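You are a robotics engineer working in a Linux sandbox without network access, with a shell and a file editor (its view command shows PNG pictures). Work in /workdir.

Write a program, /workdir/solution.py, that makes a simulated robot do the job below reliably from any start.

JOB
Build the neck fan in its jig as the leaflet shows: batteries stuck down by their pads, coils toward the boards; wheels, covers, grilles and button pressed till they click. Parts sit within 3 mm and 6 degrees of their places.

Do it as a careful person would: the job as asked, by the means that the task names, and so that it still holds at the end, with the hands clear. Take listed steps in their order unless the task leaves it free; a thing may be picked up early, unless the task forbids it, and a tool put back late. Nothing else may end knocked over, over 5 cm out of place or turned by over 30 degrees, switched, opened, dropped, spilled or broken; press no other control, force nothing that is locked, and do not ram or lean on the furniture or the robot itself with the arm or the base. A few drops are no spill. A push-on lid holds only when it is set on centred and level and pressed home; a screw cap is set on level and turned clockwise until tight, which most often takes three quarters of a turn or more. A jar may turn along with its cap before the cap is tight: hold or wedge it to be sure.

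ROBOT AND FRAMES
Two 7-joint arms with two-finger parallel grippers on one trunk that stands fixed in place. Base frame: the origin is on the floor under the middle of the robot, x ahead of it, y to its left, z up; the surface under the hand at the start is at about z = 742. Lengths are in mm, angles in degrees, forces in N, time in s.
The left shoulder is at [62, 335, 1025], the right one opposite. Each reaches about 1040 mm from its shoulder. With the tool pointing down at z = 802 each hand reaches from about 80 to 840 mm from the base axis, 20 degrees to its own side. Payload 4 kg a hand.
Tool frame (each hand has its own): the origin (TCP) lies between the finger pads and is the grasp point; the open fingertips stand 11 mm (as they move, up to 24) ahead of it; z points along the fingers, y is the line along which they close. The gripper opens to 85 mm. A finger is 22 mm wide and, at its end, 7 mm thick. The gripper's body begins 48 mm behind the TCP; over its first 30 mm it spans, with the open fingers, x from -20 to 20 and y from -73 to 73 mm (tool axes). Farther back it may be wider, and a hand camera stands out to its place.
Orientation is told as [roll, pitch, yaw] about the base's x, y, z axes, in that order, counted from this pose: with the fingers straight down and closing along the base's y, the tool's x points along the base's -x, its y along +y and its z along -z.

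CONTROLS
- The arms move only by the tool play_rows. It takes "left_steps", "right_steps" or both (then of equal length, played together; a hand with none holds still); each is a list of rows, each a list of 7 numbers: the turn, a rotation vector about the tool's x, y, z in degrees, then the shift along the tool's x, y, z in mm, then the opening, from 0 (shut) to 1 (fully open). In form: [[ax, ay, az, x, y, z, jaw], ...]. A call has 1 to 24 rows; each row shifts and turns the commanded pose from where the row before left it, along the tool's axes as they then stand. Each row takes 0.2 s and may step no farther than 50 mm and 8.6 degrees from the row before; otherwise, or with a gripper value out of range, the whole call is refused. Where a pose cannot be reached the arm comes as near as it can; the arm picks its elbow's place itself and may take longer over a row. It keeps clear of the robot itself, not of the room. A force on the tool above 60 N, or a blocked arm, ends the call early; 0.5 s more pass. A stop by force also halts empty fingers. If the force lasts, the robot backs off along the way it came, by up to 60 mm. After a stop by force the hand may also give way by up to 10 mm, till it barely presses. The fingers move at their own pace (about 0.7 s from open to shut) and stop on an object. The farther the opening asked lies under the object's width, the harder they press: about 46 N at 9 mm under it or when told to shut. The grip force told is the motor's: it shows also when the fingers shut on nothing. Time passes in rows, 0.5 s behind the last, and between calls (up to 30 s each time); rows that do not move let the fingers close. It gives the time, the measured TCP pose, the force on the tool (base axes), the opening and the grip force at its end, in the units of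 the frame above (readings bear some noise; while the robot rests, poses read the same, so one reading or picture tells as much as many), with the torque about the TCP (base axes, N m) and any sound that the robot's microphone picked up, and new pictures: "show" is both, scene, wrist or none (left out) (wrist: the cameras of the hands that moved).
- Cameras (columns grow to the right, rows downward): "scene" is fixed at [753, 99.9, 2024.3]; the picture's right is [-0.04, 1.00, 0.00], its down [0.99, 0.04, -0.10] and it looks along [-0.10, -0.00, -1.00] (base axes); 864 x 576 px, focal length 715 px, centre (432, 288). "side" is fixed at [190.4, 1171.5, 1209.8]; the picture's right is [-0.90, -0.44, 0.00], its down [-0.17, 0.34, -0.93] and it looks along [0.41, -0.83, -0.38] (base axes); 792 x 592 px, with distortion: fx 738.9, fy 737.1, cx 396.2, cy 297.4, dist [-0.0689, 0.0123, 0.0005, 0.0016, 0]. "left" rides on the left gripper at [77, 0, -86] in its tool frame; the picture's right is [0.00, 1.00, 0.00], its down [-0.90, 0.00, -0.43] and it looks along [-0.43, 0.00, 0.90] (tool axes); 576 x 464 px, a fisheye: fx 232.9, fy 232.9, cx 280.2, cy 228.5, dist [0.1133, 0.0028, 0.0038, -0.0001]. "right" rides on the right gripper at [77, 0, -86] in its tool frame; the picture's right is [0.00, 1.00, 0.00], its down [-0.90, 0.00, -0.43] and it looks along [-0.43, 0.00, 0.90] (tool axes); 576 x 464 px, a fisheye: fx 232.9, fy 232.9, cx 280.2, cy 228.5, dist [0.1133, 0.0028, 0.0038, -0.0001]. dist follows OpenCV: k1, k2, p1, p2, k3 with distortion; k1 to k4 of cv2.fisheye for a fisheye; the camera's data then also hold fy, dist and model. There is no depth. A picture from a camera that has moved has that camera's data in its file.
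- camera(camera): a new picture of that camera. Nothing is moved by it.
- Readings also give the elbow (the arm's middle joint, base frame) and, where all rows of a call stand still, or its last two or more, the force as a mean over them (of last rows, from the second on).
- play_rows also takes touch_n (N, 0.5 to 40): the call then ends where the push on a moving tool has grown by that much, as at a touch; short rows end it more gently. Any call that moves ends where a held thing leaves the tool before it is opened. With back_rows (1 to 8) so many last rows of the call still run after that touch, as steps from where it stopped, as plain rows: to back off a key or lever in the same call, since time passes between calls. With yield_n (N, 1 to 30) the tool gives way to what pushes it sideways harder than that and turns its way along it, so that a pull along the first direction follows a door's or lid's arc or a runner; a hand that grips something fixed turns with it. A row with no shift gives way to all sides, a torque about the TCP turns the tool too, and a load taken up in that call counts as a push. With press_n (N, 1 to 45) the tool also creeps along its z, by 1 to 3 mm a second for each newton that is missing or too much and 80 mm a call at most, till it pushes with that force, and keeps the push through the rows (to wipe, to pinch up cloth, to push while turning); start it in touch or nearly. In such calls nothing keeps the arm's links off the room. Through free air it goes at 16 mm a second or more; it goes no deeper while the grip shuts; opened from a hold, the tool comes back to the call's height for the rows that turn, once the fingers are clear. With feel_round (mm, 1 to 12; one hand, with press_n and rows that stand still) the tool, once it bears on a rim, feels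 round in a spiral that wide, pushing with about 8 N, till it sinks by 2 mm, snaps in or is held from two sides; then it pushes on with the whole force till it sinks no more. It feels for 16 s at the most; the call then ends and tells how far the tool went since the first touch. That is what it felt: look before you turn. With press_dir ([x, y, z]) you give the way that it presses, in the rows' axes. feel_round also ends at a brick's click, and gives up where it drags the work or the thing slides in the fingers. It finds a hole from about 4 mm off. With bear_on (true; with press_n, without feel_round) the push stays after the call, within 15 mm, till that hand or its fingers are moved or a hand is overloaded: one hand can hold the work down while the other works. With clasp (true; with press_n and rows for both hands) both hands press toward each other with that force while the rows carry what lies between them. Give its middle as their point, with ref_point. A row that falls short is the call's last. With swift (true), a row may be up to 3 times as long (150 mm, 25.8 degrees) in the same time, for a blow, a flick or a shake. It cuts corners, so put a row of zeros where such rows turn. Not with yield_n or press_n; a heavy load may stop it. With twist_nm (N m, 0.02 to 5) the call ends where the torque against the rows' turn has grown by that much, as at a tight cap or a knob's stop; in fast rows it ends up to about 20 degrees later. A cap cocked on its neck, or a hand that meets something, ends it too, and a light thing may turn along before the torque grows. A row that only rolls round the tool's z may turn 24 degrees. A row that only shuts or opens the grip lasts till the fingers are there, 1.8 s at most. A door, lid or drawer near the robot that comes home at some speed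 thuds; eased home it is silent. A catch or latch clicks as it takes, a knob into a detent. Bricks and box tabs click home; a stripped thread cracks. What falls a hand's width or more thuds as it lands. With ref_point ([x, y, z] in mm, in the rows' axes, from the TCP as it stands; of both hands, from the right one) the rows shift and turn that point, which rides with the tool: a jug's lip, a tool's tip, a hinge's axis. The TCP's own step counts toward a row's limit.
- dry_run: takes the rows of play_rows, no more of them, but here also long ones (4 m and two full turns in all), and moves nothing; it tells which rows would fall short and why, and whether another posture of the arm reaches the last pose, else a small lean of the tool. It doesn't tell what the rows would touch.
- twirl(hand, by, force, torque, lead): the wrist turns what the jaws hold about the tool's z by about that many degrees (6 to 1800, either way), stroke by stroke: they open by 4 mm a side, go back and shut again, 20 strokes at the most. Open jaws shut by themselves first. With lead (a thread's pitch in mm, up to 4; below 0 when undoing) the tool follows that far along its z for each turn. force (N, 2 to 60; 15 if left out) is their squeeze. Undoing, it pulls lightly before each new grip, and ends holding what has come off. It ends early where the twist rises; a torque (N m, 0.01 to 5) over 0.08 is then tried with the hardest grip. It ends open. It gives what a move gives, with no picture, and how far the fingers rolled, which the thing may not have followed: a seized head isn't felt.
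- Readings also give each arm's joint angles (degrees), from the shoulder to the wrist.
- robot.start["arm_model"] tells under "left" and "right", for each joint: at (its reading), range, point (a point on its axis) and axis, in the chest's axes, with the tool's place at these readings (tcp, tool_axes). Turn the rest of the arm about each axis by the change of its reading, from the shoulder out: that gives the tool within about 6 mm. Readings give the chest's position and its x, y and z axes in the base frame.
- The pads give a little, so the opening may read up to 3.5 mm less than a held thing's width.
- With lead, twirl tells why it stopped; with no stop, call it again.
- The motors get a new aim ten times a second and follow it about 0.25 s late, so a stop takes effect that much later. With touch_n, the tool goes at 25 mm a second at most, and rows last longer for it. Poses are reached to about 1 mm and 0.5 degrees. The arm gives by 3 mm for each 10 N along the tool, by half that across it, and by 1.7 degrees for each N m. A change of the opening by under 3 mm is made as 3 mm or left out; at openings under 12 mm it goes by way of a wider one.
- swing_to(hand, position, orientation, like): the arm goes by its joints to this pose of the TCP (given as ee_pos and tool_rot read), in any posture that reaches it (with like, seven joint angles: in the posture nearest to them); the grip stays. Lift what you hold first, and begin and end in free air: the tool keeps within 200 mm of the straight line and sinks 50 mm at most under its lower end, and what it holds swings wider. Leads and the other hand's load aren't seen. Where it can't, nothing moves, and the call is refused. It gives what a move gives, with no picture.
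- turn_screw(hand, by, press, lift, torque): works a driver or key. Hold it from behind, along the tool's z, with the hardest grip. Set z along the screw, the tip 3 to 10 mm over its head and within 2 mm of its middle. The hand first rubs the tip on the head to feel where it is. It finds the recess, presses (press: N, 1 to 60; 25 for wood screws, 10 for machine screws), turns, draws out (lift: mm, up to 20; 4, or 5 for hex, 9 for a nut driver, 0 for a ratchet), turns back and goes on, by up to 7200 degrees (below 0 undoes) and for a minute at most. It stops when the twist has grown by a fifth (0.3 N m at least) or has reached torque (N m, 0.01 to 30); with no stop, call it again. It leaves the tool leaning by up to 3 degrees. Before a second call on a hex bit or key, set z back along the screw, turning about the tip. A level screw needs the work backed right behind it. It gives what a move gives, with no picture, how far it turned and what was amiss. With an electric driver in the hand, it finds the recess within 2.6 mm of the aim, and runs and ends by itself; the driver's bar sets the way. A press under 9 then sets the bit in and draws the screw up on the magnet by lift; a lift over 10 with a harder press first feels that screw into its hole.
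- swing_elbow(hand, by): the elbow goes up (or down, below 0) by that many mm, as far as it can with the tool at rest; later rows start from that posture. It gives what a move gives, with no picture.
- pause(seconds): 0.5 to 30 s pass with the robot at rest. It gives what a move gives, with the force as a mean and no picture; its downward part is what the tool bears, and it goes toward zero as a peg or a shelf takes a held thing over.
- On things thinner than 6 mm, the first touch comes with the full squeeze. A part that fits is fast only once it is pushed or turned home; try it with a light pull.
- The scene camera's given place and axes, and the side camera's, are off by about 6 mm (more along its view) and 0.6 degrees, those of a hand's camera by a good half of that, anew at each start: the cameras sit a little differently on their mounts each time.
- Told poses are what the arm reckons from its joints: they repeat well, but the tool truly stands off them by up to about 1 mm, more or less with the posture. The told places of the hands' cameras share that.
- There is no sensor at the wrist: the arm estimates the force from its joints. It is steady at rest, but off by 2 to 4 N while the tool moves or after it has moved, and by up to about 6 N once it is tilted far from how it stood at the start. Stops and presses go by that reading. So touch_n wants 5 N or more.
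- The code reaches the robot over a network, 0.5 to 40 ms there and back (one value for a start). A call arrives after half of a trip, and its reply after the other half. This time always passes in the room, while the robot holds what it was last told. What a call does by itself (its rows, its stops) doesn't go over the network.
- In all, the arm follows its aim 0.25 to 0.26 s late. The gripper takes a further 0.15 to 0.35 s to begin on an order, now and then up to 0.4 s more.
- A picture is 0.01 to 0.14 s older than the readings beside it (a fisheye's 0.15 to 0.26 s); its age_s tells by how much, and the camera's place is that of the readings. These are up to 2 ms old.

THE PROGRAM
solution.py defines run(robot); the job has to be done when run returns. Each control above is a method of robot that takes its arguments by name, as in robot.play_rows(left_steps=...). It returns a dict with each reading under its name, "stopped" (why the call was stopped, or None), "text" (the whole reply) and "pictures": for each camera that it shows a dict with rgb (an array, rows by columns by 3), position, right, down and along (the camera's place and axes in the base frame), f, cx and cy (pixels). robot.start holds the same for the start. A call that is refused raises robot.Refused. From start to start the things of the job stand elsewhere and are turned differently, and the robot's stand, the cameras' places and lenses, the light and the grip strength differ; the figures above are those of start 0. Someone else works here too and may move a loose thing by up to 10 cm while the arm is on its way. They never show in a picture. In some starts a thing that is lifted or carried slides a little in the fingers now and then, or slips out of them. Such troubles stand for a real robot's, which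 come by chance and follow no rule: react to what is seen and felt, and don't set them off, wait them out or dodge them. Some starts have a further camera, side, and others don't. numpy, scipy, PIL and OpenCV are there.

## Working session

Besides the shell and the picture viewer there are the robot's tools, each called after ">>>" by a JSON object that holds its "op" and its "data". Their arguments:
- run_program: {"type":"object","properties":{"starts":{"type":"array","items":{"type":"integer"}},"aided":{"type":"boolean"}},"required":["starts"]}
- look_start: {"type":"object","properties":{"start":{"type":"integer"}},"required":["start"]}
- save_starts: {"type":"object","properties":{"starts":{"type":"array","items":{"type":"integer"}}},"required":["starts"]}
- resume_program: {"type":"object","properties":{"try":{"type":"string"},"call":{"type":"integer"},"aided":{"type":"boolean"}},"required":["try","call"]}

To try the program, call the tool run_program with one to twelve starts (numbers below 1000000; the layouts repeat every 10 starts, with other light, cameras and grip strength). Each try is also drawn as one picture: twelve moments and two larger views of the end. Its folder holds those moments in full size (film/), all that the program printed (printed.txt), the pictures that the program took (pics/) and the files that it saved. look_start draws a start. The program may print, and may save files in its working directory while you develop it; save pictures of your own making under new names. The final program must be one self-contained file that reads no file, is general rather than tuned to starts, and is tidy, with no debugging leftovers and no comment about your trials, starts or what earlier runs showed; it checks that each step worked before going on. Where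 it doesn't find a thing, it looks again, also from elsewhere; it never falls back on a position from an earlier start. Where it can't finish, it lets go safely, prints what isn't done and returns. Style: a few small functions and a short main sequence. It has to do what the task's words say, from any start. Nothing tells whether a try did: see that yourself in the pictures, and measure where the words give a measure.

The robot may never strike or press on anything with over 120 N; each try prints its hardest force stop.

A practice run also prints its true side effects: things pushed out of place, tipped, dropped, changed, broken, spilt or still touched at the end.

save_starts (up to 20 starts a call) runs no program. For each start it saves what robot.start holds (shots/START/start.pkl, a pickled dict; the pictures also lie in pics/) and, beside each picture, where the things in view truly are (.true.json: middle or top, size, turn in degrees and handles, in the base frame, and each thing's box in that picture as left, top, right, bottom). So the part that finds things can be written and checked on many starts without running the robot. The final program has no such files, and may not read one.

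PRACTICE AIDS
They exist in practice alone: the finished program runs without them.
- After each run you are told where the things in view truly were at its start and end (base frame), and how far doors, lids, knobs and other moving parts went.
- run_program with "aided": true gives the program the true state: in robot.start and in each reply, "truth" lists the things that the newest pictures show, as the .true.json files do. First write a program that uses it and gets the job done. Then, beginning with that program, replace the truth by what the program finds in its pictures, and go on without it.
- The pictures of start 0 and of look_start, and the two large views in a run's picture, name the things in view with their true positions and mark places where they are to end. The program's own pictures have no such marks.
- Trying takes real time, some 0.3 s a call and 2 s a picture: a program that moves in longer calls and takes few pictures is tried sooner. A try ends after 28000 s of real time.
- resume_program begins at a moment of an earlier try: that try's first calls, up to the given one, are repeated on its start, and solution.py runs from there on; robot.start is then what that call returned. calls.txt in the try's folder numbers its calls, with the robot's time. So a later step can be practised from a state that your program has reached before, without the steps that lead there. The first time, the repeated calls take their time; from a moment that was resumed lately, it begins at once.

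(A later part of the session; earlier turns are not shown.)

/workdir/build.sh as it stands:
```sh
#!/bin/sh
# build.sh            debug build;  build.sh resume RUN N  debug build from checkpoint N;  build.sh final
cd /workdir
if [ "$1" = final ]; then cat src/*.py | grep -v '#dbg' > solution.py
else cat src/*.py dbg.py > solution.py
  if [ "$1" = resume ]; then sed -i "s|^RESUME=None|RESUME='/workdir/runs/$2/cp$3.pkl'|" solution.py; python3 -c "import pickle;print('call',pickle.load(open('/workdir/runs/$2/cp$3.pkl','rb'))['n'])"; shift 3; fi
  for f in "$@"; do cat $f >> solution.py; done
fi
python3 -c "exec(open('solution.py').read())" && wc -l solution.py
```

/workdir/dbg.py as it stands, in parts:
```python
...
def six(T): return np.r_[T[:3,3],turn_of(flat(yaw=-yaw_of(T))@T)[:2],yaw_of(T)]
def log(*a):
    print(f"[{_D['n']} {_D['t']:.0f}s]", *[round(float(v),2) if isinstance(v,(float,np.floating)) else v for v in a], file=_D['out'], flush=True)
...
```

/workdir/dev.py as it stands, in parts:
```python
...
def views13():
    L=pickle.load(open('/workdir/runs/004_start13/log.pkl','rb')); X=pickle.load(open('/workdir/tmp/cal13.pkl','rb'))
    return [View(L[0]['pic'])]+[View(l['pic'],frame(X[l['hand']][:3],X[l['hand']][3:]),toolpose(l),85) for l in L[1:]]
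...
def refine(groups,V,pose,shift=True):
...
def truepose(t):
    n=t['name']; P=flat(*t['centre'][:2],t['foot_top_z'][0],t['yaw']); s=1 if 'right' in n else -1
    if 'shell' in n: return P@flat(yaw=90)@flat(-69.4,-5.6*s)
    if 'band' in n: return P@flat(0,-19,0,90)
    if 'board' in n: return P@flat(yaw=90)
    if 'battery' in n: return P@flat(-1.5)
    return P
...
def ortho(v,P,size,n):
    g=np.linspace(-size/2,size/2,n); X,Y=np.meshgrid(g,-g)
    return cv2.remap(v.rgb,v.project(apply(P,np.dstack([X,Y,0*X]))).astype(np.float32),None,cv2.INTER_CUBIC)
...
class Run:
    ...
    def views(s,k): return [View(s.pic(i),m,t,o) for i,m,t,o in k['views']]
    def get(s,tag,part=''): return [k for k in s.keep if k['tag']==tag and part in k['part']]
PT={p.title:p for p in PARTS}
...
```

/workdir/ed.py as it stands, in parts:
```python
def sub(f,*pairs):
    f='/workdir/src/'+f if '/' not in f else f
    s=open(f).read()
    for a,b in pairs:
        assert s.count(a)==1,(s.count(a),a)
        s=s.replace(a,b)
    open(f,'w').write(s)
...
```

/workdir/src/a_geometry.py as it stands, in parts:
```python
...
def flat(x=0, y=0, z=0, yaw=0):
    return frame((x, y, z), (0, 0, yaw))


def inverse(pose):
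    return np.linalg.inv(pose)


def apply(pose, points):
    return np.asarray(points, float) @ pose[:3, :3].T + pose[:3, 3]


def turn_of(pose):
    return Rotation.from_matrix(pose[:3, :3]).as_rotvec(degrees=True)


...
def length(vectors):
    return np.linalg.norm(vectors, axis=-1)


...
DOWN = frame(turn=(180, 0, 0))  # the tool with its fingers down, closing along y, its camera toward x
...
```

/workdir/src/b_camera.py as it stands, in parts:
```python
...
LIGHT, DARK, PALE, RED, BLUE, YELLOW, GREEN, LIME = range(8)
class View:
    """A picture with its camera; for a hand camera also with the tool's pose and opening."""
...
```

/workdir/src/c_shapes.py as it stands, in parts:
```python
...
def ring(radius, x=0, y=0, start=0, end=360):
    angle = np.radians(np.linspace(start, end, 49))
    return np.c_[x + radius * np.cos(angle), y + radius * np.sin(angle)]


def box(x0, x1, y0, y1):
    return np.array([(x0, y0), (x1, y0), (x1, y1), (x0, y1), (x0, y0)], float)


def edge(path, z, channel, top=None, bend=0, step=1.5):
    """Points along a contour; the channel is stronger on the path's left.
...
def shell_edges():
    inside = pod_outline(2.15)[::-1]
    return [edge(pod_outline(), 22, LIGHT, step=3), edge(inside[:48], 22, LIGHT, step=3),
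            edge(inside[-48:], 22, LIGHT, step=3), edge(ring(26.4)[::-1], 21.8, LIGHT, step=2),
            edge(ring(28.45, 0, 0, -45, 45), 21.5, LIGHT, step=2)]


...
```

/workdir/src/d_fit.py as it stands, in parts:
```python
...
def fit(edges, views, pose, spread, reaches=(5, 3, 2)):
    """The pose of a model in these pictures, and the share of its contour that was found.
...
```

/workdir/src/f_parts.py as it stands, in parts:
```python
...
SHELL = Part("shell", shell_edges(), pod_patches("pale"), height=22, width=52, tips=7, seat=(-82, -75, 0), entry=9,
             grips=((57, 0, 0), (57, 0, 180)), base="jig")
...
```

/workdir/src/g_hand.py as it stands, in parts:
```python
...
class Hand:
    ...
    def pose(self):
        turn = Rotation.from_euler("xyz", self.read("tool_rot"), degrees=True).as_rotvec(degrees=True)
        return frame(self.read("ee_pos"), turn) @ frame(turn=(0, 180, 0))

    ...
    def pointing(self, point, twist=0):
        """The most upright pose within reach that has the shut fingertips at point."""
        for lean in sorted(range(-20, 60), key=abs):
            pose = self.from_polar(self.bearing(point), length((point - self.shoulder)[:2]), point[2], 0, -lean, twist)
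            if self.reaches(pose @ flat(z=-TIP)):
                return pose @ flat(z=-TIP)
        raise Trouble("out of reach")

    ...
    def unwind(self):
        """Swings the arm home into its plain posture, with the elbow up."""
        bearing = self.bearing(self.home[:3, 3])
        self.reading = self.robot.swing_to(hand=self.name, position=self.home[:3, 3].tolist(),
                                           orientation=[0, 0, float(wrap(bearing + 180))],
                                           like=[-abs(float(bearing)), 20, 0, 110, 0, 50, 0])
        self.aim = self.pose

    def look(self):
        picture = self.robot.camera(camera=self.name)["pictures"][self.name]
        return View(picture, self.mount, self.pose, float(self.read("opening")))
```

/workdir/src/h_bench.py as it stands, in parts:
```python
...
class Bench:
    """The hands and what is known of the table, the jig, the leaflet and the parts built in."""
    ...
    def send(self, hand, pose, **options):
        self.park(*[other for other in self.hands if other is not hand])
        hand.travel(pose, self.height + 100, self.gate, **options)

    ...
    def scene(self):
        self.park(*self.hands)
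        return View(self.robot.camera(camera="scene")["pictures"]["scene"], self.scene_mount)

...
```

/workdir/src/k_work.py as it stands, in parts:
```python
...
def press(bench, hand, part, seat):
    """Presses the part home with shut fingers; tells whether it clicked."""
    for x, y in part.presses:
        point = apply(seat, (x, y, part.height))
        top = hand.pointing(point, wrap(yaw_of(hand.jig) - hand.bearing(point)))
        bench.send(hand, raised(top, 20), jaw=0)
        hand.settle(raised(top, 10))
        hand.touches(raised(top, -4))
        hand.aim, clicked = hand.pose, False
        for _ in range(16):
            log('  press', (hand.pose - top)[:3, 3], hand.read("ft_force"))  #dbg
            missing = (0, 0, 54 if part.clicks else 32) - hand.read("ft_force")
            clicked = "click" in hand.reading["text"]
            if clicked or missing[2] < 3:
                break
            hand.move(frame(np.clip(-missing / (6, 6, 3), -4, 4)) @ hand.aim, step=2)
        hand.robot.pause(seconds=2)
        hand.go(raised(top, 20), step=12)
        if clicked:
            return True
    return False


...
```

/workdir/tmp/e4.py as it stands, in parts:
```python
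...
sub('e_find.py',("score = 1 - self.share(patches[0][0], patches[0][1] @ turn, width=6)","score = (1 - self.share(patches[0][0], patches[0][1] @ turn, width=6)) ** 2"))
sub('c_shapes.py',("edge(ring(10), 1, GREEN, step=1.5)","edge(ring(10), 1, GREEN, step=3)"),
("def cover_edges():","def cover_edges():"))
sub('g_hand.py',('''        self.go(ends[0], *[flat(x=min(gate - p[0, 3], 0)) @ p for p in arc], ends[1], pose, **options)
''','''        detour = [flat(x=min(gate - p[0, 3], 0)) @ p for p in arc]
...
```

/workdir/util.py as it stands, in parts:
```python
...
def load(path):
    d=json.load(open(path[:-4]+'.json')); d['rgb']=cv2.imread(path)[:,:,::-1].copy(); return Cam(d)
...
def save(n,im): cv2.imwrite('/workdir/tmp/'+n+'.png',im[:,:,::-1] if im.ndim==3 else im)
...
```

View /workdir/start0/pics/000_scene.png

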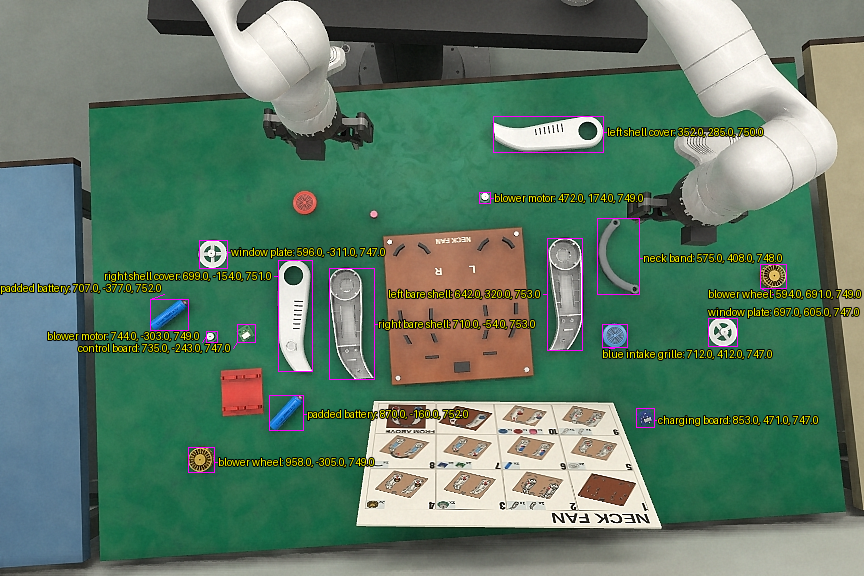

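```bash
cd /workdir && ls tmp | head -150; sed -n 1,30p runs/008_start17/calls.txt | cut -c1-200; cat ed.py util.py
```

```text
a.png
b.png
b2.py
cal007.pkl
cal13.pkl
cams.py
collect.py
e1.py
e2.py
e3.py
e4.py
l0.png
l1.png
leaf.py
lst.py
m0.png
m1.png
m1.py
m2.png
m2.py
o.png
q1.py
q2.py
q3.py
q4.py
q5.py
q6.py
q7.py
q8.py
v.py
1 8.0 s swing_to
2 15.5 s swing_to
3 15.5 s camera
4 21.1 s play_rows
5 22.0 s play_rows
6 22.0 s camera
7 26.1 s play_rows
8 26.1 s camera
9 29.1 s play_rows
10 29.1 s camera
11 32.4 s play_rows
12 32.4 s camera
13 34.7 s play_rows
14 34.7 s camera
15 38.5 s play_rows
16 38.5 s camera
17 43.2 s play_rows
18 45.8 s play_rows
19 46.9 s play_rows
20 48.6 s play_rows
21 53.9 s play_rows
22 54.8 s play_rows
23 60.1 s play_rows
24 61.0 s play_rows
25 61.0 s camera
26 65.3 s play_rows
27 65.3 s camera
28 69.1 s play_rows
29 69.1 s camera
30 71.6 s play_rows
def sub(f,*pairs):
    f='/workdir/src/'+f if '/' not in f else f
    s=open(f).read()
    for a,b in pairs:
        assert s.count(a)==1,(s.count(a),a)
        s=s.replace(a,b)
    open(f,'w').write(s)
def block(f,start,end,new):
    f='/workdir/src/'+f; s=open(f).read(); a=s.index(start); b=s.index(end,a+1) if end else len(s)
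    open(f,'w').write(s[:a]+new+s[b:])
import json, glob, pickle
from geo import *
def load(path):
    d=json.load(open(path[:-4]+'.json')); d['rgb']=cv2.imread(path)[:,:,::-1].copy(); return Cam(d)
def warp(c,o,ex,ey,w,h,res):
    u,v=np.meshgrid(np.arange(w/res)*res,np.arange(h/res)*res)
    uv=c.proj(o+u[...,None]*ex+v[...,None]*ey).astype(np.float32)
    return cv2.remap(c.rgb,uv[...,0],uv[...,1],cv2.INTER_CUBIC)
def save(n,im): cv2.imwrite('/workdir/tmp/'+n+'.png',im[:,:,::-1] if im.ndim==3 else im)
def grid(ims,n):
    h=max(i.shape[0] for i in ims); w=max(i.shape[1] for i in ims)
    ims=[np.pad(i if i.ndim==3 else np.dstack([i]*3),((0,h-i.shape[0]),(0,w-i.shape[1]),(0,0))) for i in ims]
    while len(ims)%n: ims.append(ims[0]*0)
    return np.vstack([np.hstack(ims[i:i+n]) for i in range(0,len(ims),n)])
def zoom(c,P,size,n=250):
    P=np.array(P,float); d=P-c.p; d/=np.linalg.norm(d)
    up=np.array([0,0,1.]) if abs(d[2])<.97 else -c.R[:,1]
    ex=np.cross(d,up); ex/=np.linalg.norm(ex); ey=np.cross(d,ex)
    return warp(c,P-(ex+ey)*size/2,ex,ey,size*.9999,size*.9999,size/n)
```

```bash
cd /workdir && cat > tmp/e5.py <<'EOF'

def _run(robot):
    b=Bench(robot)
    for h in b.hands: h.unwind()
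    h=b.hands[1]
    for (x,y,z,tw) in ((540,-60,800,0),(540,-60,800,55),(500,40,800,-55),(600,-60,800,120),(600,-60,790,120)):
        b.send(h,h.pointing(np.array((x,y,z)),tw))
        P=[];I=[]
        for w in (0,.5,.5,1.0):
            if w: h.reading=robot.pause(seconds=w)
            r=robot.camera(camera='right'); p=r['pictures']['right']
            v=View(p); P.append(v.told); I.append(cv2.cvtColor(p['rgb'],cv2.COLOR_RGB2GRAY))
            log('pose',six(h.pose@DOWN),p.get('age_s'),list(r.keys()) if not w and tw==0 else '')
        pts=cv2.goodFeaturesToTrack(I[-1][:300],100,.05,10)
        for i,T in zip(I[:-1],P):
            q,st,_=cv2.calcOpticalFlowPyrLK(I[-1],i,pts,None)
            d=(q-pts)[st[:,0]>0,0]
            log('  shift',np.median(d,0),np.median(length(d)),(inverse(P[-1])@T)[:3,3],turn_of(inverse(P[-1])@T))
EOF
./build.sh tmp/e5.py
```

```text
1140 solution.py
```

>>> {"op": "run_program", "data": {"starts": [17]}}

```text
start 17: the program ran to its end; ended at 56 s after 44 calls; force stops 0; side effects: none; picture: runs/009_start17/film.png
truly, at the start (base frame, mm): left bare shell middle [560.0, 189.0, 744.0], turned 100.0 degrees; blower motor middle [493.0, 486.0, 740.0], turned -47.0 degrees; window plate middle [641.0, 476.0, 738.0], turned 3.0 degrees; padded battery middle [466.0, -243.0, 743.0], turned -165.0 degrees; charging board middle [523.0, 422.0, 738.0], turned 10.0 degrees; right bare shell middle [499.0, -471.0, 744.0], turned -143.0 degrees; blower motor middle [825.0, -302.0, 740.0], turned 23.0 degrees; window plate middle [565.0, -323.0, 738.0], turned -100.0 degrees; padded battery middle [806.0, -484.0, 743.0], turned 108.0 degrees; control board middle [688.0, -434.0, 738.0], turned 110.0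 degrees; neck band middle [905.0, 474.0, 739.0], turned -133.0 degrees; blower wheel middle [728.0, 276.0, 739.0], turned 109.0 degrees; left shell cover middle [580.0, 324.0, 741.0], turned -69.0 degrees; blue intake grille middle [765.0, 422.0, 738.0], turned -68.0 degrees; blower wheel middle [419.0, 48.0, 739.0], turned 110.0 degrees; right shell cover middle [702.0, -204.0, 742.0], turned 157.0 degrees
truly, at the end (base frame, mm): left bare shell middle [560.0, 189.0, 744.0], turned 100.0 degrees; blower motor middle [493.0, 486.0, 740.0], turned -47.0 degrees; window plate middle [641.0, 476.0, 738.0], turned 3.0 degrees; padded battery middle [466.0, -243.0, 743.0], turned -165.0 degrees; charging board middle [523.0, 422.0, 738.0], turned 10.0 degrees; right bare shell middle [499.0, -471.0, 744.0], turned -143.0 degrees; blower motor middle [825.0, -302.0, 740.0], turned 23.0 degrees; window plate middle [565.0, -323.0, 738.0], turned -100.0 degrees; padded battery middle [806.0, -484.0, 743.0], turned 108.0 degrees; control board middle [688.0, -434.0, 738.0], turned 110.0 degrees; neck band middle [905.0, 474.0, 739.0], turned -133.0 degrees; blower wheel middle [728.0, 276.0, 739.0], turned 109.0 degrees; left shell cover middle [580.0, 324.0, 741.0], turned -69.0 degrees; blue intake grille middle [765.0, 422.0, 738.0], turned -68.0 degrees; blower wheel middle [419.0, 48.0, 739.0], turned 110.0 degrees; right shell cover middle [702.0, -204.0, 742.0], turned 157.0 degrees
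```

```bash
cd /workdir && cat runs/009*/out.txt
```

```text
[5 23s] pose [540.3 -60.5 822.8  -0.1   0.1  29.3] 0.17 ['stopped', 'text', 'taken', 'pictures']
[7 24s] pose [540.3 -60.5 822.7  -0.1   0.1  29.3] 0.16 
[9 25s] pose [540.3 -60.5 822.7  -0.1   0.1  29.3] 0.18 
[11 27s] pose [540.3 -60.5 822.7  -0.1   0.1  29.3] 0.18 
[11 27s]   shift [0.   0.03] 0.12 [ 0.    0.04 -0.09] [0.01 0.   0.  ]
[11 27s]   shift [-0.03  0.04] 0.23 [ 0. -0.  0.] [ 0. -0. -0.]
[11 27s]   shift [-0.   -0.01] 0.03 [ 0. -0.  0.] [-0. -0. -0.]
[13 29s] pose [539.9 -59.2 823.3   0.1   0.1  84.4] 0.16 
[15 30s] pose [539.9 -59.2 823.5   0.1   0.   84.3] 0.16 
[17 31s] pose [539.8 -59.2 823.4   0.1   0.   84.3] 0.18 
[19 33s] pose [539.9 -59.2 823.4   0.1   0.   84.3] 0.17 
[19 33s]   shift [ 0.73 -0.68] 1.44 [ 0.   -0.04  0.09] [-0.04 -0.02 -0.1 ]
[19 33s]   shift [-0.04 -0.03] 0.07 [-0.    0.04 -0.09] [0.   0.01 0.  ]
[19 33s]   shift [0.03 0.  ] 0.06 [0. 0. 0.] [ 0. -0. -0.]
[21 37s] pose [500.1  40.3 824.5   0.1   0.2 -15.1] 0.17 
[23 38s] pose [500.   40.2 824.7   0.1   0.2 -15. ] 0.18 
[25 39s] pose [500.   40.2 824.6   0.1   0.2 -15. ] 0.18 
[27 41s] pose [500.   40.2 824.6   0.1   0.2 -15. ] 0.16 
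[27 41s]   shift [-1.52  0.74] 1.81 [-0.12 -0.11  0.06] [ 0.01 -0.    0.03]
[27 41s]   shift [ 0.07 -0.01] 0.11 [-0.    0.04 -0.09] [ 0.01 -0.01 -0.01]
[27 41s]   shift [ 0.02 -0.02] 0.05 [ 0. -0.  0.] [-0. -0. -0.]
[30 47s] pose [600.3 -59.8 823.9  -0.2   0.  146.6] 0.16 
[32 48s] pose [599.9 -60.  823.5  -0.3   0.  146.7] 0.18 
[34 49s] pose [599.9 -60.  823.5  -0.3  -0.1 146.7] 0.16 
[36 51s] pose [599.9 -59.9 823.5  -0.3   0.  146.7] 0.18 
[36 51s]   shift [1.56 0.14] 1.66 [ 0.39  0.37 -0.26] [-0.02 -0.07 -0.  ]
[36 51s]   shift [ 0.07 -0.09] 0.12 [-0.08  0.05  0.02] [-0.01  0.   -0.  ]
[36 51s]   shift [0.03 0.01] 0.05 [0. 0. 0.] [ 0.  0. -0.]
[38 52s] pose [599.7 -60.4 813.7   0.3   0.  146.7] 0.16 
[40 53s] pose [599.6 -60.5 813.5   0.3   0.  146.7] 0.18 
[42 54s] pose [599.6 -60.5 813.5   0.3   0.  146.7] 0.17 
[44 56s] pose [599.6 -60.5 813.5   0.3   0.  146.7] 0.18 
[44 56s]   shift [-1.48 -0.5 ] 1.65 [ 0.14  0.07 -0.08] [-0.02 -0.   -0.  ]
[44 56s]   shift [0.02 0.  ] 0.05 [0. 0. 0.] [-0. -0.  0.]
[44 56s]   shift [-0.04 -0.06] 0.16 [0. 0. 0.] [-0.01  0.    0.  ]
[44 56s] END real 35 cpu 1 pics 20
```

```bash
cd /workdir && python3 - <<'EOF'
from ed import *
sub('g_hand.py',('''    def look(self):
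''','''    def look(self):
        self.reading = self.robot.pause(seconds=0.5)
'''))
sub('k_work.py',('clicked = "click" in hand.reading["text"]','clicked = bool(hand.reading.get("heard"))'))
EOF
./build.sh; cat > tmp/a.py <<'EOF'
from dev import *
r=Run('008_*')
k=r.get('check','right shell')[0]; V=r.views(k)
ims=[ortho(v,k['pose']@flat(70,5,22),220,660)[200:460] for v in V]
k=r.get('held','right shell')[-1]; V=r.views(k)
save('a',np.hstack([np.vstack(ims),cv2.resize(V[-1].rgb[:,100:460],(605,780))]))
EOF
PYTHONPATH=. python3 tmp/a.py
```

```text
1123 solution.pyTraceback (most recent call last):
  File "/workdir/tmp/a.py", line 1, in <module>
    from dev import *
  File "/workdir/dev.py", line 2, in <module>
    for f in sorted(glob.glob('/workdir/src/[a-y]*.py')): exec(compile(open(f).read(),f,'exec'))
                                                          ~~~~^^^^^^^^^^^^^^^^^^^^^^^^^^^^^^^^^^
  File "/workdir/src/a_geometry.py", line 8, in <module>
    import cv2
ModuleNotFoundError: No module named 'cv2'
```

View /workdir/tmp/a.png

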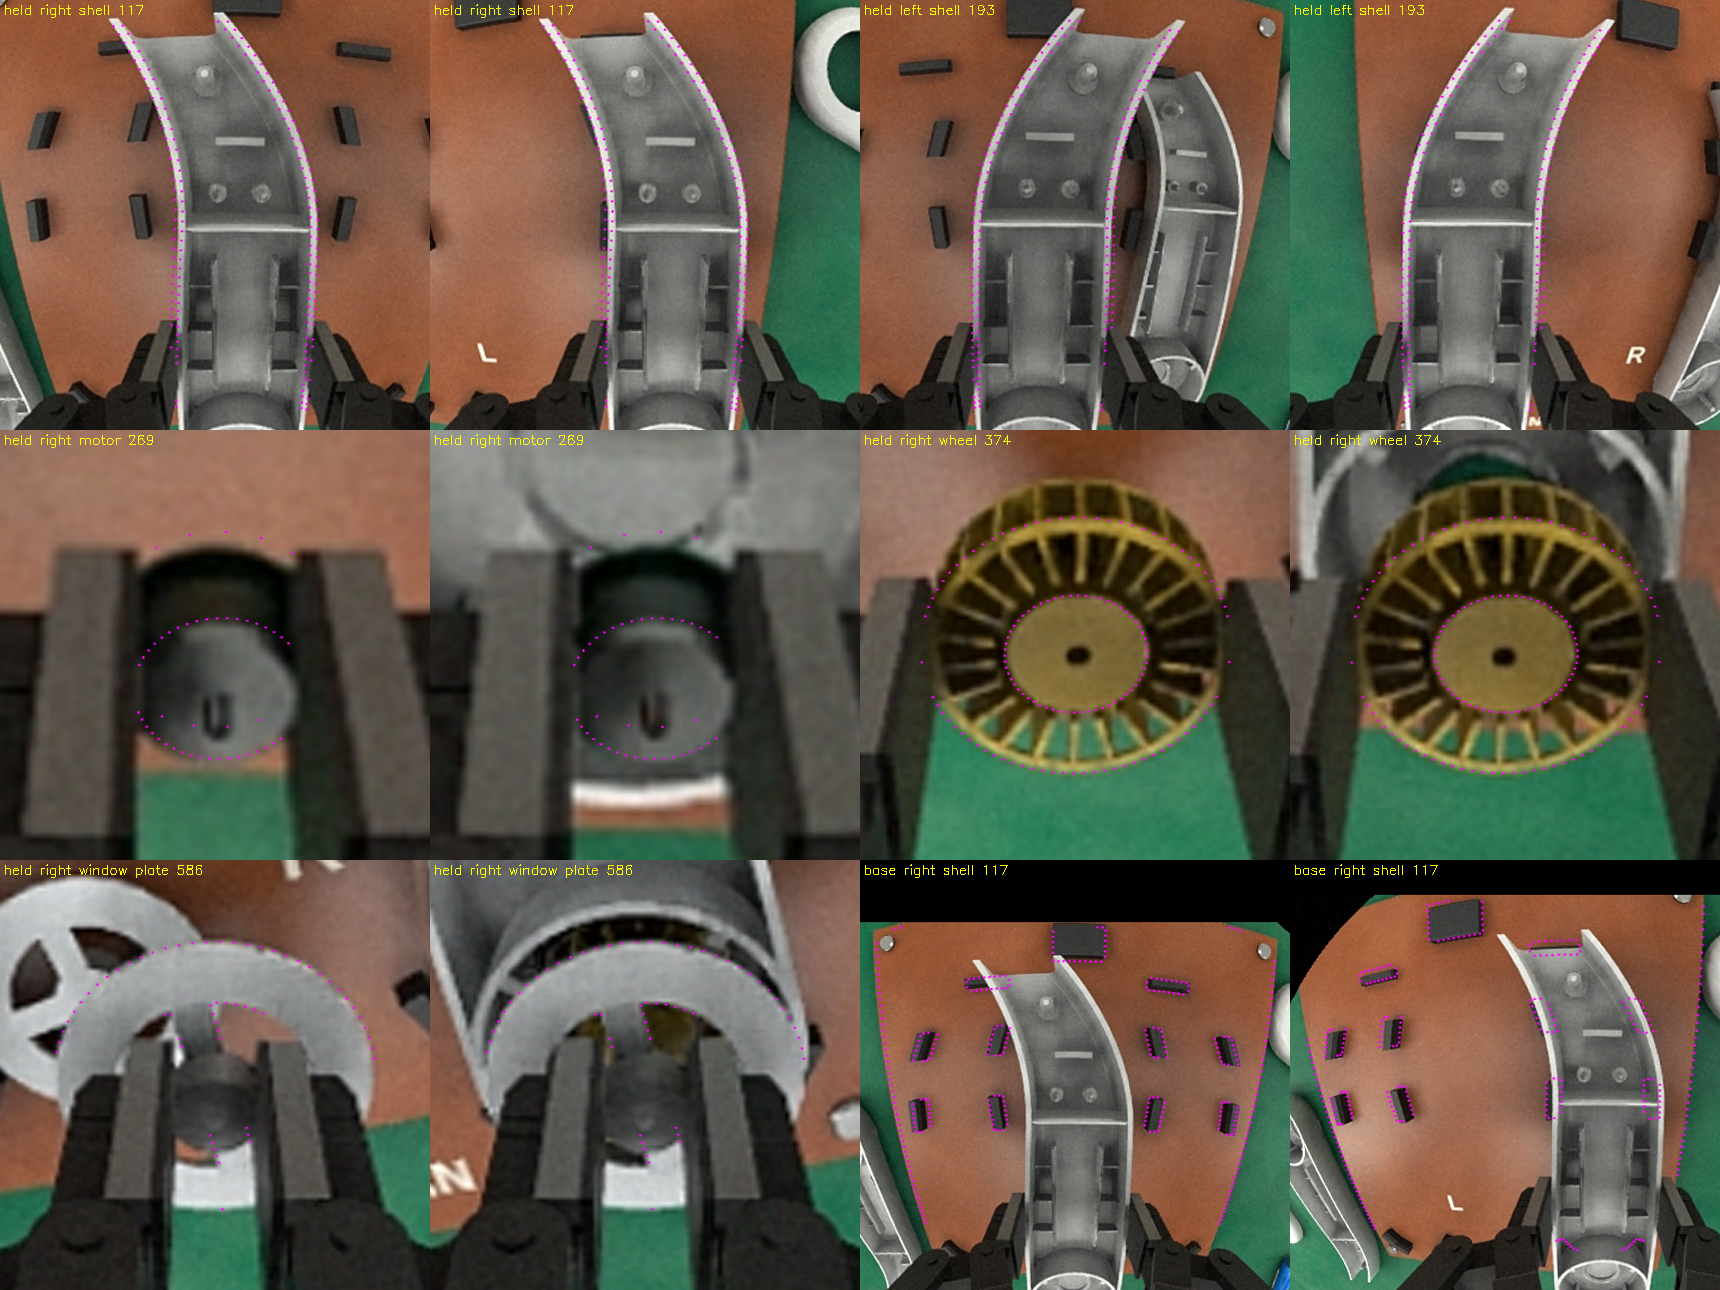

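```bash
cd /workdir && python3 - < tmp/a.py
```

```text
(no output)
```

View /workdir/tmp/a.png

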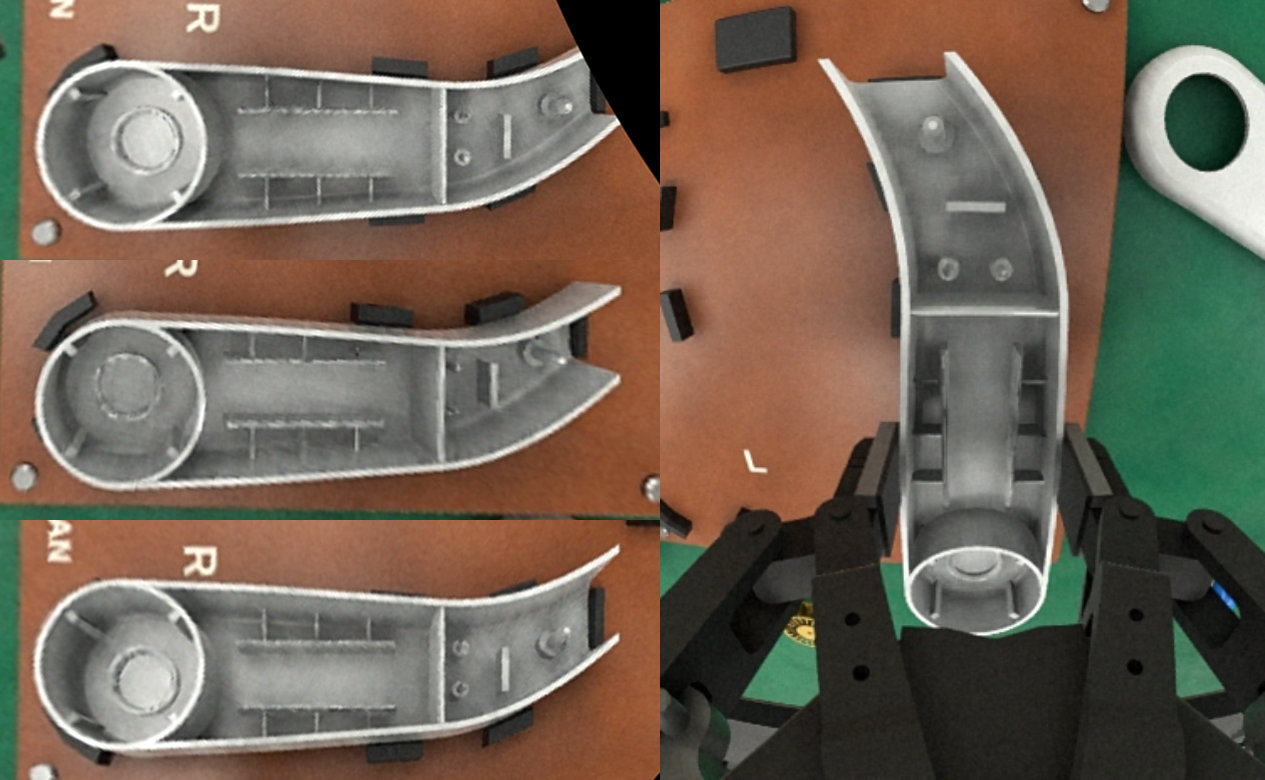

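```bash
cd /workdir && python3 - <<'EOF'
from dev import *
import json
V=views13()[1:]
T=[t for t in json.load(open(glob.glob('shots/13/pics/*scene.true.json')[0]))] if 0 else None
f=glob.glob('shots/13/**/*scene*.true.json',recursive=True)[0]; T=json.load(open(f))
T=T if isinstance(T,list) else T.get('things',T)
t=[t for t in T if t['name']=='right bare shell'][0]
P=truepose(t); W=[v for v in V if length(v.pose[:3,3]-apply(P,(90,0,0)))<230]
P,s=fit(SHELL.edges,W,P,(5,5,3,.01,.01,3),(8,5,3,2)); print(len(W),six(P),s)
G=[edge([(108.2,-17),(108.2,17)],21,LIGHT,step=2),edge([(106.7,17),(106.7,-17)],21,LIGHT,step=2),edge([(167.3,11),(167.3,38)],0,LIGHT,top=2,step=2),edge(box(131,133.5,-5,11),9.7,LIGHT,step=1)]
refine(G,W,P,False); refine(G[3:],W,P,True)
EOF
```

```text
39 [ 393.82 -259.32  742.64    0.01   -0.04   90.32] 0.9527231378059923
  g0 at [108.2 -16.   21. ] dn,dzb,dzt,dx,dy [0.62 0.41 0.   0.   0.  ] med 0.39 w 1.0
  g1 at [106.7  16.   21. ] dn,dzb,dzt,dx,dy [-0.46 -0.39  0.    0.    0.  ] med 0.44 w 0.99
  g2 at [167.3   11.96   1.  ] dn,dzb,dzt,dx,dy [-0.14  3.68  0.17  0.    0.  ] med 0.25 w 0.99
  g3 at [131.5  -5.    9.7] dn,dzb,dzt,dx,dy [-0.08  1.51  0.    0.    0.  ] med 0.9 w 0.96
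  g0 at [131.5  -5.    9.7] dn,dzb,dzt,dx,dy [-0.08  0.76  0.    0.8  -0.52] med 0.48 w 0.97
```

```bash
cd /workdir && python3 - <<'EOF'
from ed import *
sub('c_shapes.py',('''edge(ring(28.45, 0, 0, -45, 45), 21.5, LIGHT, step=2)]''','''edge(ring(28.45, 0, 0, -45, 45), 21.5, LIGHT, step=2), edge([(108.7, -17), (108.7, 17)], 21, LIGHT, step=2),
            edge([(107.1, 17), (107.1, -17)], 21, LIGHT, step=2)]'''))
EOF
./build.sh
```

```text
1124 solution.py
```

>>> {"op": "run_program", "data": {"starts": [5,12,10], "aided": true}}

```text
start 5: the program ran to its end; ended at 834 s after 621 calls; force stops 0; side effects: none; picture: runs/010_start5/film.png
truly, at the start (base frame, mm): left bare shell middle [393.0, 328.0, 748.0], turned 94.0 degrees; blower motor middle [660.0, 410.0, 744.0], turned -39.0 degrees; window plate middle [813.0, 596.0, 742.0], turned -64.0 degrees; padded battery middle [442.0, -212.0, 747.0], turned -149.0 degrees; charging board middle [324.0, 549.0, 742.0], turned -62.0 degrees; right bare shell middle [590.0, -28.0, 748.0], turned -90.0 degrees; blower motor middle [489.0, -223.0, 744.0], turned -57.0 degrees; window plate middle [299.0, -28.0, 742.0], turned -62.0 degrees; padded battery middle [726.0, -63.0, 747.0], turned 101.0 degrees; control board middle [690.0, -301.0, 742.0], turned -54.0 degrees; neck band middle [797.0, 408.0, 743.0], turned -41.0 degrees; blower wheel middle [512.0, 677.0, 744.0], turned 132.0 degrees; left shell cover middle [466.0, 467.0, 745.0], turned 106.0 degrees; blue intake grille middle [735.0, 540.0, 742.0], turned 156.0 degrees; blower wheel middle [620.0, -198.0, 744.0], turned -91.0 degrees; right shell cover middle [590.0, -116.0, 746.0], turned -90.0 degrees
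truly, at the end (base frame, mm): left bare shell middle [583.0, 231.0, 760.0], turned -90.0 degrees; blower motor middle [514.0, 237.0, 758.0], turned -53.0 degrees; window plate middle [813.0, 596.0, 742.0], turned -64.0 degrees; padded battery middle [442.0, -212.0, 747.0], turned -149.0 degrees; charging board middle [324.0, 549.0, 742.0], turned -62.0 degrees; right bare shell middle [588.0, 92.0, 763.0], turned -89.0 degrees; blower motor middle [519.0, 85.0, 759.0], turned -41.0 degrees; window plate middle [520.0, 82.0, 776.0], turned 2.0 degrees; padded battery middle [726.0, -63.0, 747.0], turned 101.0 degrees; control board middle [690.0, -301.0, 742.0], turned -54.0 degrees; neck band middle [797.0, 408.0, 743.0], turned -41.0 degrees; blower wheel middle [514.0, 237.0, 761.0], turned 86.0 degrees; left shell cover middle [466.0, 467.0, 745.0], turned 106.0 degrees; blue intake grille middle [735.0, 540.0, 742.0], turned 156.0 degrees; blower wheel middle [519.0, 85.0, 762.0], turned -107.0 degrees; right shell cover middle [590.0, -116.0, 746.0], turned -90.0 degrees
right window plate: the right window plate does not go into its seat
Stopped: the right window plate could not be built in.
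Not done: right window plate, left window plate, right battery, left battery, right board, left board, neck band, right cover, left cover, right button, right grille, left grille

start 12: the program ran to its end; ended at 1346 s after 983 calls; force stops 0; side effects: none; picture: runs/010_start12/film.png
truly, at the start (base frame, mm): left bare shell middle [651.0, 231.0, 755.0], turned -91.0 degrees; blower motor middle [380.0, 192.0, 751.0], turned 41.0 degrees; window plate middle [514.0, 421.0, 749.0], turned -79.0 degrees; padded battery middle [783.0, -432.0, 754.0], turned 64.0 degrees; charging board middle [812.0, 367.0, 749.0], turned 115.0 degrees; right bare shell middle [405.0, 48.0, 755.0], turned -166.0 degrees; blower motor middle [628.0, -125.0, 751.0], turned -77.0 degrees; window plate middle [716.0, -142.0, 749.0], turned 160.0 degrees; padded battery middle [628.0, -384.0, 754.0], turned 78.0 degrees; control board middle [874.0, -197.0, 749.0], turned -147.0 degrees; neck band middle [801.0, 494.0, 750.0], turned -87.0 degrees; blower wheel middle [890.0, 331.0, 750.0], turned 62.0 degrees; left shell cover middle [663.0, 335.0, 751.0], turned -86.0 degrees; blue intake grille middle [587.0, 442.0, 748.0], turned -15.0 degrees; blower wheel middle [462.0, -340.0, 750.0], turned 139.0 degrees; right shell cover middle [434.0, -206.0, 753.0], turned 116.0 degrees
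truly, at the end (base frame, mm): left bare shell middle [622.0, 118.0, 767.0], turned -94.0 degrees; blower motor middle [552.0, 128.0, 765.0], turned 68.0 degrees; window plate middle [554.0, 129.0, 781.0], turned -95.0 degrees; padded battery middle [783.0, -432.0, 754.0], turned 64.0 degrees; charging board middle [812.0, 367.0, 749.0], turned 115.0 degrees; right bare shell middle [615.0, -22.0, 767.0], turned -92.0 degrees; blower motor middle [545.0, -25.0, 765.0], turned -93.0 degrees; window plate middle [545.0, -26.0, 780.0], turned 177.0 degrees; padded battery middle [628.0, -384.0, 754.0], turned 78.0 degrees; control board middle [874.0, -197.0, 749.0], turned -147.0 degrees; neck band middle [801.0, 494.0, 750.0], turned -87.0 degrees; blower wheel middle [552.0, 128.0, 768.0], turned 141.0 degrees; left shell cover middle [663.0, 335.0, 751.0], turned -86.0 degrees; blue intake grille middle [587.0, 442.0, 748.0], turned -15.0 degrees; blower wheel middle [545.0, -25.0, 768.0], turned 139.0 degrees; right shell cover middle [434.0, -206.0, 753.0], turned 116.0 degrees
right wheel: the fingers missed the right wheel
left window plate: stopped in row 4 (left hand): the held thing left the tool; the commanded pose is now the measured one
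Stopped: the left window plate is nowhere to be seen the right way up.
Not done: left window plate, right battery, left battery, right board, left board, neck band, right cover, left cover, right button, right grille, left grille

start 10: the program ran to its end; ended at 765 s after 582 calls; force stops 0; side effects: none; picture: runs/010_start10/film.png
truly, at the start (base frame, mm): left bare shell middle [642.0, 320.0, 756.0], turned -84.0 degrees; blower motor middle [472.0, 174.0, 751.0], turned 168.0 degrees; window plate middle [697.0, 605.0, 749.0], turned -142.0 degrees; padded battery middle [870.0, -160.0, 754.0], turned 140.0 degrees; charging board middle [853.0, 471.0, 749.0], turned -64.0 degrees; right bare shell middle [710.0, -54.0, 756.0], turned -84.0 degrees; blower motor middle [744.0, -303.0, 751.0], turned 34.0 degrees; window plate middle [596.0, -311.0, 749.0], turned 4.0 degrees; padded battery middle [707.0, -377.0, 754.0], turned 131.0 degrees; control board middle [735.0, -243.0, 749.0], turned -55.0 degrees; neck band middle [575.0, 408.0, 751.0], turned -163.0 degrees; blower wheel middle [594.0, 691.0, 751.0], turned -60.0 degrees; left shell cover middle [352.0, 285.0, 752.0], turned -170.0 degrees; blue intake grille middle [712.0, 412.0, 749.0], turned -76.0 degrees; blower wheel middle [958.0, -305.0, 751.0], turned 148.0 degrees; right shell cover middle [699.0, -154.0, 754.0], turned -89.0 degrees
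truly, at the end (base frame, mm): left bare shell middle [650.0, 200.0, 768.0], turned -84.0 degrees; blower motor middle [580.0, 199.0, 765.0], turned -171.0 degrees; window plate middle [697.0, 605.0, 749.0], turned -142.0 degrees; padded battery middle [870.0, -160.0, 754.0], turned 140.0 degrees; charging board middle [853.0, 471.0, 749.0], turned -64.0 degrees; right bare shell middle [664.0, 61.0, 768.0], turned -84.0 degrees; blower motor middle [595.0, 48.0, 765.0], turned 39.0 degrees; window plate middle [599.0, 47.0, 782.0], turned 8.0 degrees; padded battery middle [707.0, -377.0, 754.0], turned 131.0 degrees; control board middle [735.0, -243.0, 749.0], turned -55.0 degrees; neck band middle [575.0, 408.0, 751.0], turned -163.0 degrees; blower wheel middle [580.0, 199.0, 769.0], turned -84.0 degrees; left shell cover middle [352.0, 285.0, 752.0], turned -170.0 degrees; blue intake grille middle [712.0, 412.0, 749.0], turned -76.0 degrees; blower wheel middle [595.0, 48.0, 769.0], turned -135.0 degrees; right shell cover middle [699.0, -154.0, 754.0], turned -89.0 degrees
right window plate: the right window plate does not go into its seat
Stopped: the right window plate could not be built in.
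Not done: right window plate, left window plate, right battery, left battery, right board, left board, neck band, right cover, left cover, right button, right grille, left grille
```

```bash
cd /workdir; grep -v -e spots -e ' press ' -e clicked runs/010_start5/out.txt | cut -c1-150 | awk '!/held/ || ++h%3==0'
```

```text
[23 51s] cal left [597.41 162.05 749.63  -0.     0.     0.45] [ 1.5   3.03 -5.7 ] [ 0.28 -0.22  0.05] 0.86
[47 96s] cal right [596.81 160.94 749.93  -0.    -0.     0.13] [-1.16  5.74 -2.27] [-0.02 -0.45 -0.31] 0.91
[49 98s] leaflet [181.28 -75.56 -12.     0.    -0.    -2.1 ] [np.float64(0.6065299226928603), np.float64(0.8666666666666667), np.float64(0.58602561108
[62 126s]   seen right battery right [726.59 -64.82   1.01   0.    -0.   101.25] 0.96
[62 126s]    coil 23.08 0.0
[71 139s]   seen right battery right [ 443.37 -211.41    0.79    0.     -0.     30.93] 1.0
[71 139s]    coil 0.0 22.91
[71 139s] PART right shell
[84 170s]   seen right shell right [520.59 -34.32   0.3    0.    -0.     0.18] 0.98
[84 170s]   grasp left turn 0 cost 0.97 0.97 [-35.13 632.86 765.53   0.    -0.    35.31]
[99 198s]   last look [-0.49  0.06 -0.16  0.   -0.   -0.05] 0.99
[111 210s]   grip 48.3 39.0 [ 0.3   0.44 -0.4   0.   -0.3  -0.05] [-1.4  0.  -0.6]
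[118 216s]   held [-2.51 -2.18  1.75  0.15 -4.44  1.67  0.1 ] 0.66
[118 216s]   base [-0.41 -0.49 -0.12 -0.   -0.    0.04] 0.9
[130 227s]   lower [0. 0.] False [0.86 0.12 0.89] [0.02 0.04 0.14] [-0.8  1.8  4.8]
[141 241s]   CHECK right shell [ 3.37 -3.54  0.42 -0.1  -1.58  1.97] 0.97 [-78.63 -78.54   0.42  -0.1   -1.58   1.97]
[141 241s] PART left shell
[153 271s]   seen left shell left [ 462.8   327.84    0.36    0.      0.   -176.32] 0.98
[153 271s]   grasp left turn None cost 41.35 41.35 [ -0.96 345.97 761.59  -0.    -0.     4.64]
[158 282s]   last look [ 0.11  0.34 -0.45 -0.    0.    0.03] 0.98
[169 294s]   grip 48.3 38.8 [-0.14 -0.    0.33 -0.2  -0.1   0.31] [-1.7 -0.2  0.9]
[172 301s]   set down [408.54 -31.51 737.93   0.     0.   108.47] [ 0.44  0.72 -0.82] [ 18.8  49.6 -37.5 104.   43.5  42.3  -8.9]
[183 318s]   seen left shell left [409.93 -31.12   0.04  -0.    -0.   108.88] 1.0
[183 318s]   grasp right turn 0 cost 19.63 19.63 [ 46.7  483.72 767.51  14.15  -7.47  62.18]
[198 346s]   last look [-0.38 -0.25 -0.18  0.    0.    0.01] 1.0
[210 357s]   grip 49.3 24.3 [ 0.37 -0.24 -0.28 -0.14 -0.2  -0.2 ] [1.2 0.4 1.7]
[217 367s]   held [-0.88  1.81  1.82  0.02 -3.29 -1.69  0.12] 0.64
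[217 367s]   base [-0.48  0.36 -0.11  0.   -0.    0.  ] 0.75
[229 378s]   lower [0. 0.] True [ 0.23 -0.84  0.51] [-0.01  0.19 -0.05] [ 0.5 -0.1  2. ]
[240 392s]   CHECK left shell [ 0.37  1.41  0.47  0.    0.   -0.82] 0.97 [-81.63  76.41   0.47   0.     0.    -0.82]
[240 392s] PART right motor
[252 414s]   seen right motor right [ 488.82 -223.29    0.32    0.     -0.      0.  ] 0.72
[252 414s]   grasp right turn -345 cost 1.06 1.06 [ 13.97 441.9  765.83  -0.    -0.   -28.97]
[255 417s]   last look [0.44 0.01 0.01 0.   0.   0.  ] 0.72
[267 427s]   grip 13.9 33.7 [ 0.2  -0.96 -0.36 -0.1   0.    0.  ] [ 0.9 -0.2 -0.2]
[274 435s]   held [ 0.21 -0.02  0.09 -0.   -0.94  0.   -0.04] 0.45
[274 435s]   base [-0.15 -0.06  0.26  0.    0.   -0.02] 1.0
[286 446s]   lower [0. 0.] True [ 0.78 -0.34  0.66] [ 0.1  -0.08  0.22] [ 0.5 -0.1  1. ]
[297 460s]   CHECK right motor [-0.28 -0.49 -0.49  0.1   1.58  0.  ] 0.77 [-78.94 -79.03   1.91   0.     0.     1.97]
[297 460s] PART left motor
[309 481s]   seen left motor left [660.39 410.97  -0.25   0.    -0.     0.  ] 0.72
[309 481s]   grasp left turn 345 cost 0.49 0.49 [  7.68 605.82 765.26   0.    -0.     7.32]
[312 485s]   last look [ 0.37 -0.1   0.03 -0.    0.   -0.  ] 0.68
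[324 496s]   grip 13.6 32.2 [-0.15  0.35  0.39  0.1   0.2   0.3 ] [-1.2 -0.5  1.2]
[331 503s]   held [ 0.51 -0.32  0.23 -0.01  0.84 -0.   -0.17] 0.52
[331 503s]   base [-0.28  0.14 -0.44 -0.   -0.    0.01] 1.0
[343 514s]   lower [0. 0.] False [-0.01  0.17 -0.58] [-0.01 -0.24 -0.13] [ 0.5 -0.8  3.2]
[354 527s]   CHECK left motor [-0.66  0.13 -2.04 -0.   -0.    0.  ] 0.65 [-82.28  76.55   0.43   0.    -0.    -0.82]
[354 527s] PART right wheel
[365 547s]   seen right wheel right [ 619.78 -198.13    0.91    0.      0.      0.  ] 0.88
[365 547s]   grasp right turn -15 cost 0.79 0.79 [ 13.26 575.1  769.53   0.     0.     1.74]
[368 551s]   last look [ 0.33  0.23  0.07 -0.    0.   -0.  ] 0.94
[380 562s]   grip 39.4 43.8 [-0.03 -0.32  0.01 -0.3  -0.1   0.3 ] [ 1.5  0.3 -0.4]
[387 570s]   held [ 0.02  0.15  0.15  0.13 -0.21  0.   -0.12] 0.64
[387 570s]   base [-0.1  -0.23 -0.08  0.    0.    0.14] 1.0
[399 581s]   lower [0. 0.] False [-0.28 -0.    8.91] [ 0.45 -0.19 -0.13] [1.3 0.  0.4]
[413 596s]   SOUND ['heard: snap'] [('heard', 'snap')]
[424 612s]   CHECK right wheel [ 0.55 -0.02  1.57  0.1   1.58 -0.  ] 1.0 [-78.26 -78.53   7.     0.     0.     1.97]
[424 612s] PART left wheel
[436 632s]   seen left wheel left [511.43 678.46   0.88  -0.     0.     0.  ] 0.86
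[436 632s]   grasp left turn 315 cost 0.28 0.28 [ 37.66 570.27 769.5    0.     0.     7.34]
[439 636s]   last look [ 0.26  0.19  0.12 -0.    0.    0.  ] 0.88
[451 647s]   grip 40.8 44.2 [ 0.26  0.75 -0.08  0.4  -0.3  -0.3 ] [-1.6  0.6 -0.8]
[458 656s]   held [ 0.06 -0.41  0.07 -0.18 -0.15 -0.   -0.08] 0.56
[458 656s]   base [-0.24 -0.34 -0.73  0.    0.    0.1 ] 1.0
[470 665s]   lower [0. 0.] False [-0.24  0.5   8.76] [0.12 0.14 0.08] [-1.1  1.1  1.9]
[483 678s]   SOUND ['heard: snap'] [('heard', 'snap')]
[494 693s]   CHECK left wheel [-1.04  0.31  0.16 -0.   -0.    0.  ] 0.99 [-82.66  76.73   5.63   0.    -0.    -0.82]
[494 693s] PART right window plate
[506 716s]   seen right window plate right [298.67 -28.18   0.96   0.     0.    27.7 ] 1.0
[506 716s]   grasp left turn -270 cost 0.46 0.46 [-56.32 430.42 766.48  -0.     0.   -20.97]
[521 741s]   last look [-0.07 -0.24  0.04  0.    0.   -0.07] 0.98
[533 752s]   grip 13.3 33.0 [-0.02  0.29 -0.06 -0.5   0.1  -0.09] [-0.4  0.7  0.6]
[540 760s]   held [ 0.23 -0.42  0.19  0.09 -1.19 -0.2   0.06] 0.86
[540 760s]   base [-0.28 -0.2  -0.05 -0.    0.    0.19] 0.99
[549 768s]   lower [0. 0.] True [ 0.58 -0.18  1.88] [-0.13 -0.03  0.1 ] [-4.   1.1  2.4]
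[551 770s]   lower [0.9 0. ] True [ 0.58 -0.68  2.18] [ 0.24 -0.22 -0.38] [-3.   2.   1.4]
[557 775s]   lower [0.45 0.78] True [0.08 0.62 1.88] [-0.14  0.38  0.2 ] [-1.3  0.   1.3]
[563 780s]   lower [-0.45  0.78] True [-0.02  0.52  1.88] [ 0.24 -0.22 -0.38] [-2.7  0.3  0.9]
[569 785s]   lower [-0.9  0. ] True [-0.52 -0.88  2.98] [0.03 0.24 0.11] [-0.8  1.  -1.3]
[575 790s]   lower [-0.45 -0.78] True [ 0.18 -1.08  2.98] [0.03 0.24 0.11] [-0.9  1.6  0.1]
[581 795s]   lower [ 0.45 -0.78] True [ 1.78 -1.88  2.88] [-0.37 -0.18  0.09] [-0.3  1.   1. ]
[587 800s]   lower [1.56 0.9 ] True [2.18 1.02 2.58] [ 0.04 -0.17  0.21] [-1.6  1.3  0. ]
[593 806s]   lower [0.  1.8] True [1.18 0.92 2.78] [ 0.14 -0.19  0.12] [-1.  -0.5  0.2]
[599 810s]   lower [-1.56  0.9 ] True [-1.02  0.72  2.78] [-0.15 -0.13  0.1 ] [ 0.5 -0.4  1.4]
[605 815s]   lower [-1.56 -0.9 ] True [-1.42 -1.58  3.08] [ 0.13  0.22 -0.19] [0.6 0.4 1.1]
[611 820s]   lower [-0.  -1.8] True [ 0.58 -2.68  2.98] [-0.46 -0.16  0.29] [ 0.  -0.8  0.9]
[617 825s]   lower [ 1.56 -0.9 ] True [ 2.08 -0.48  2.98] [ 0.07 -0.08  0.31] [-0.5 -1.7  0.8]
[619 828s]   TROUBLE the right window plate does not go into its seat
[621 834s] END real 516 cpu 34 pics 101
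```

```bash
cd /workdir && python3 - <<'EOF'
from dev import *
ims=[]
for run,part in (('010_start5','right shell'),('010_start12','right shell'),('010_start10','left shell')):
    r=Run(run); k=r.get('held',part)[-1]; v=r.views(k)[0]; P=v.tool@k['extra']
    im=ortho(v,P@flat(70,0,22),220,1100)
    e=PT[part].edges
    for p in e: cv2.circle(im,(int((p[0]+40)*5),int(550-p[1]*5)),2,(255,0,255),-1)
    ims.append(im[320:780])
save('a',np.vstack(ims))
EOF
```

```text
(no output)
```

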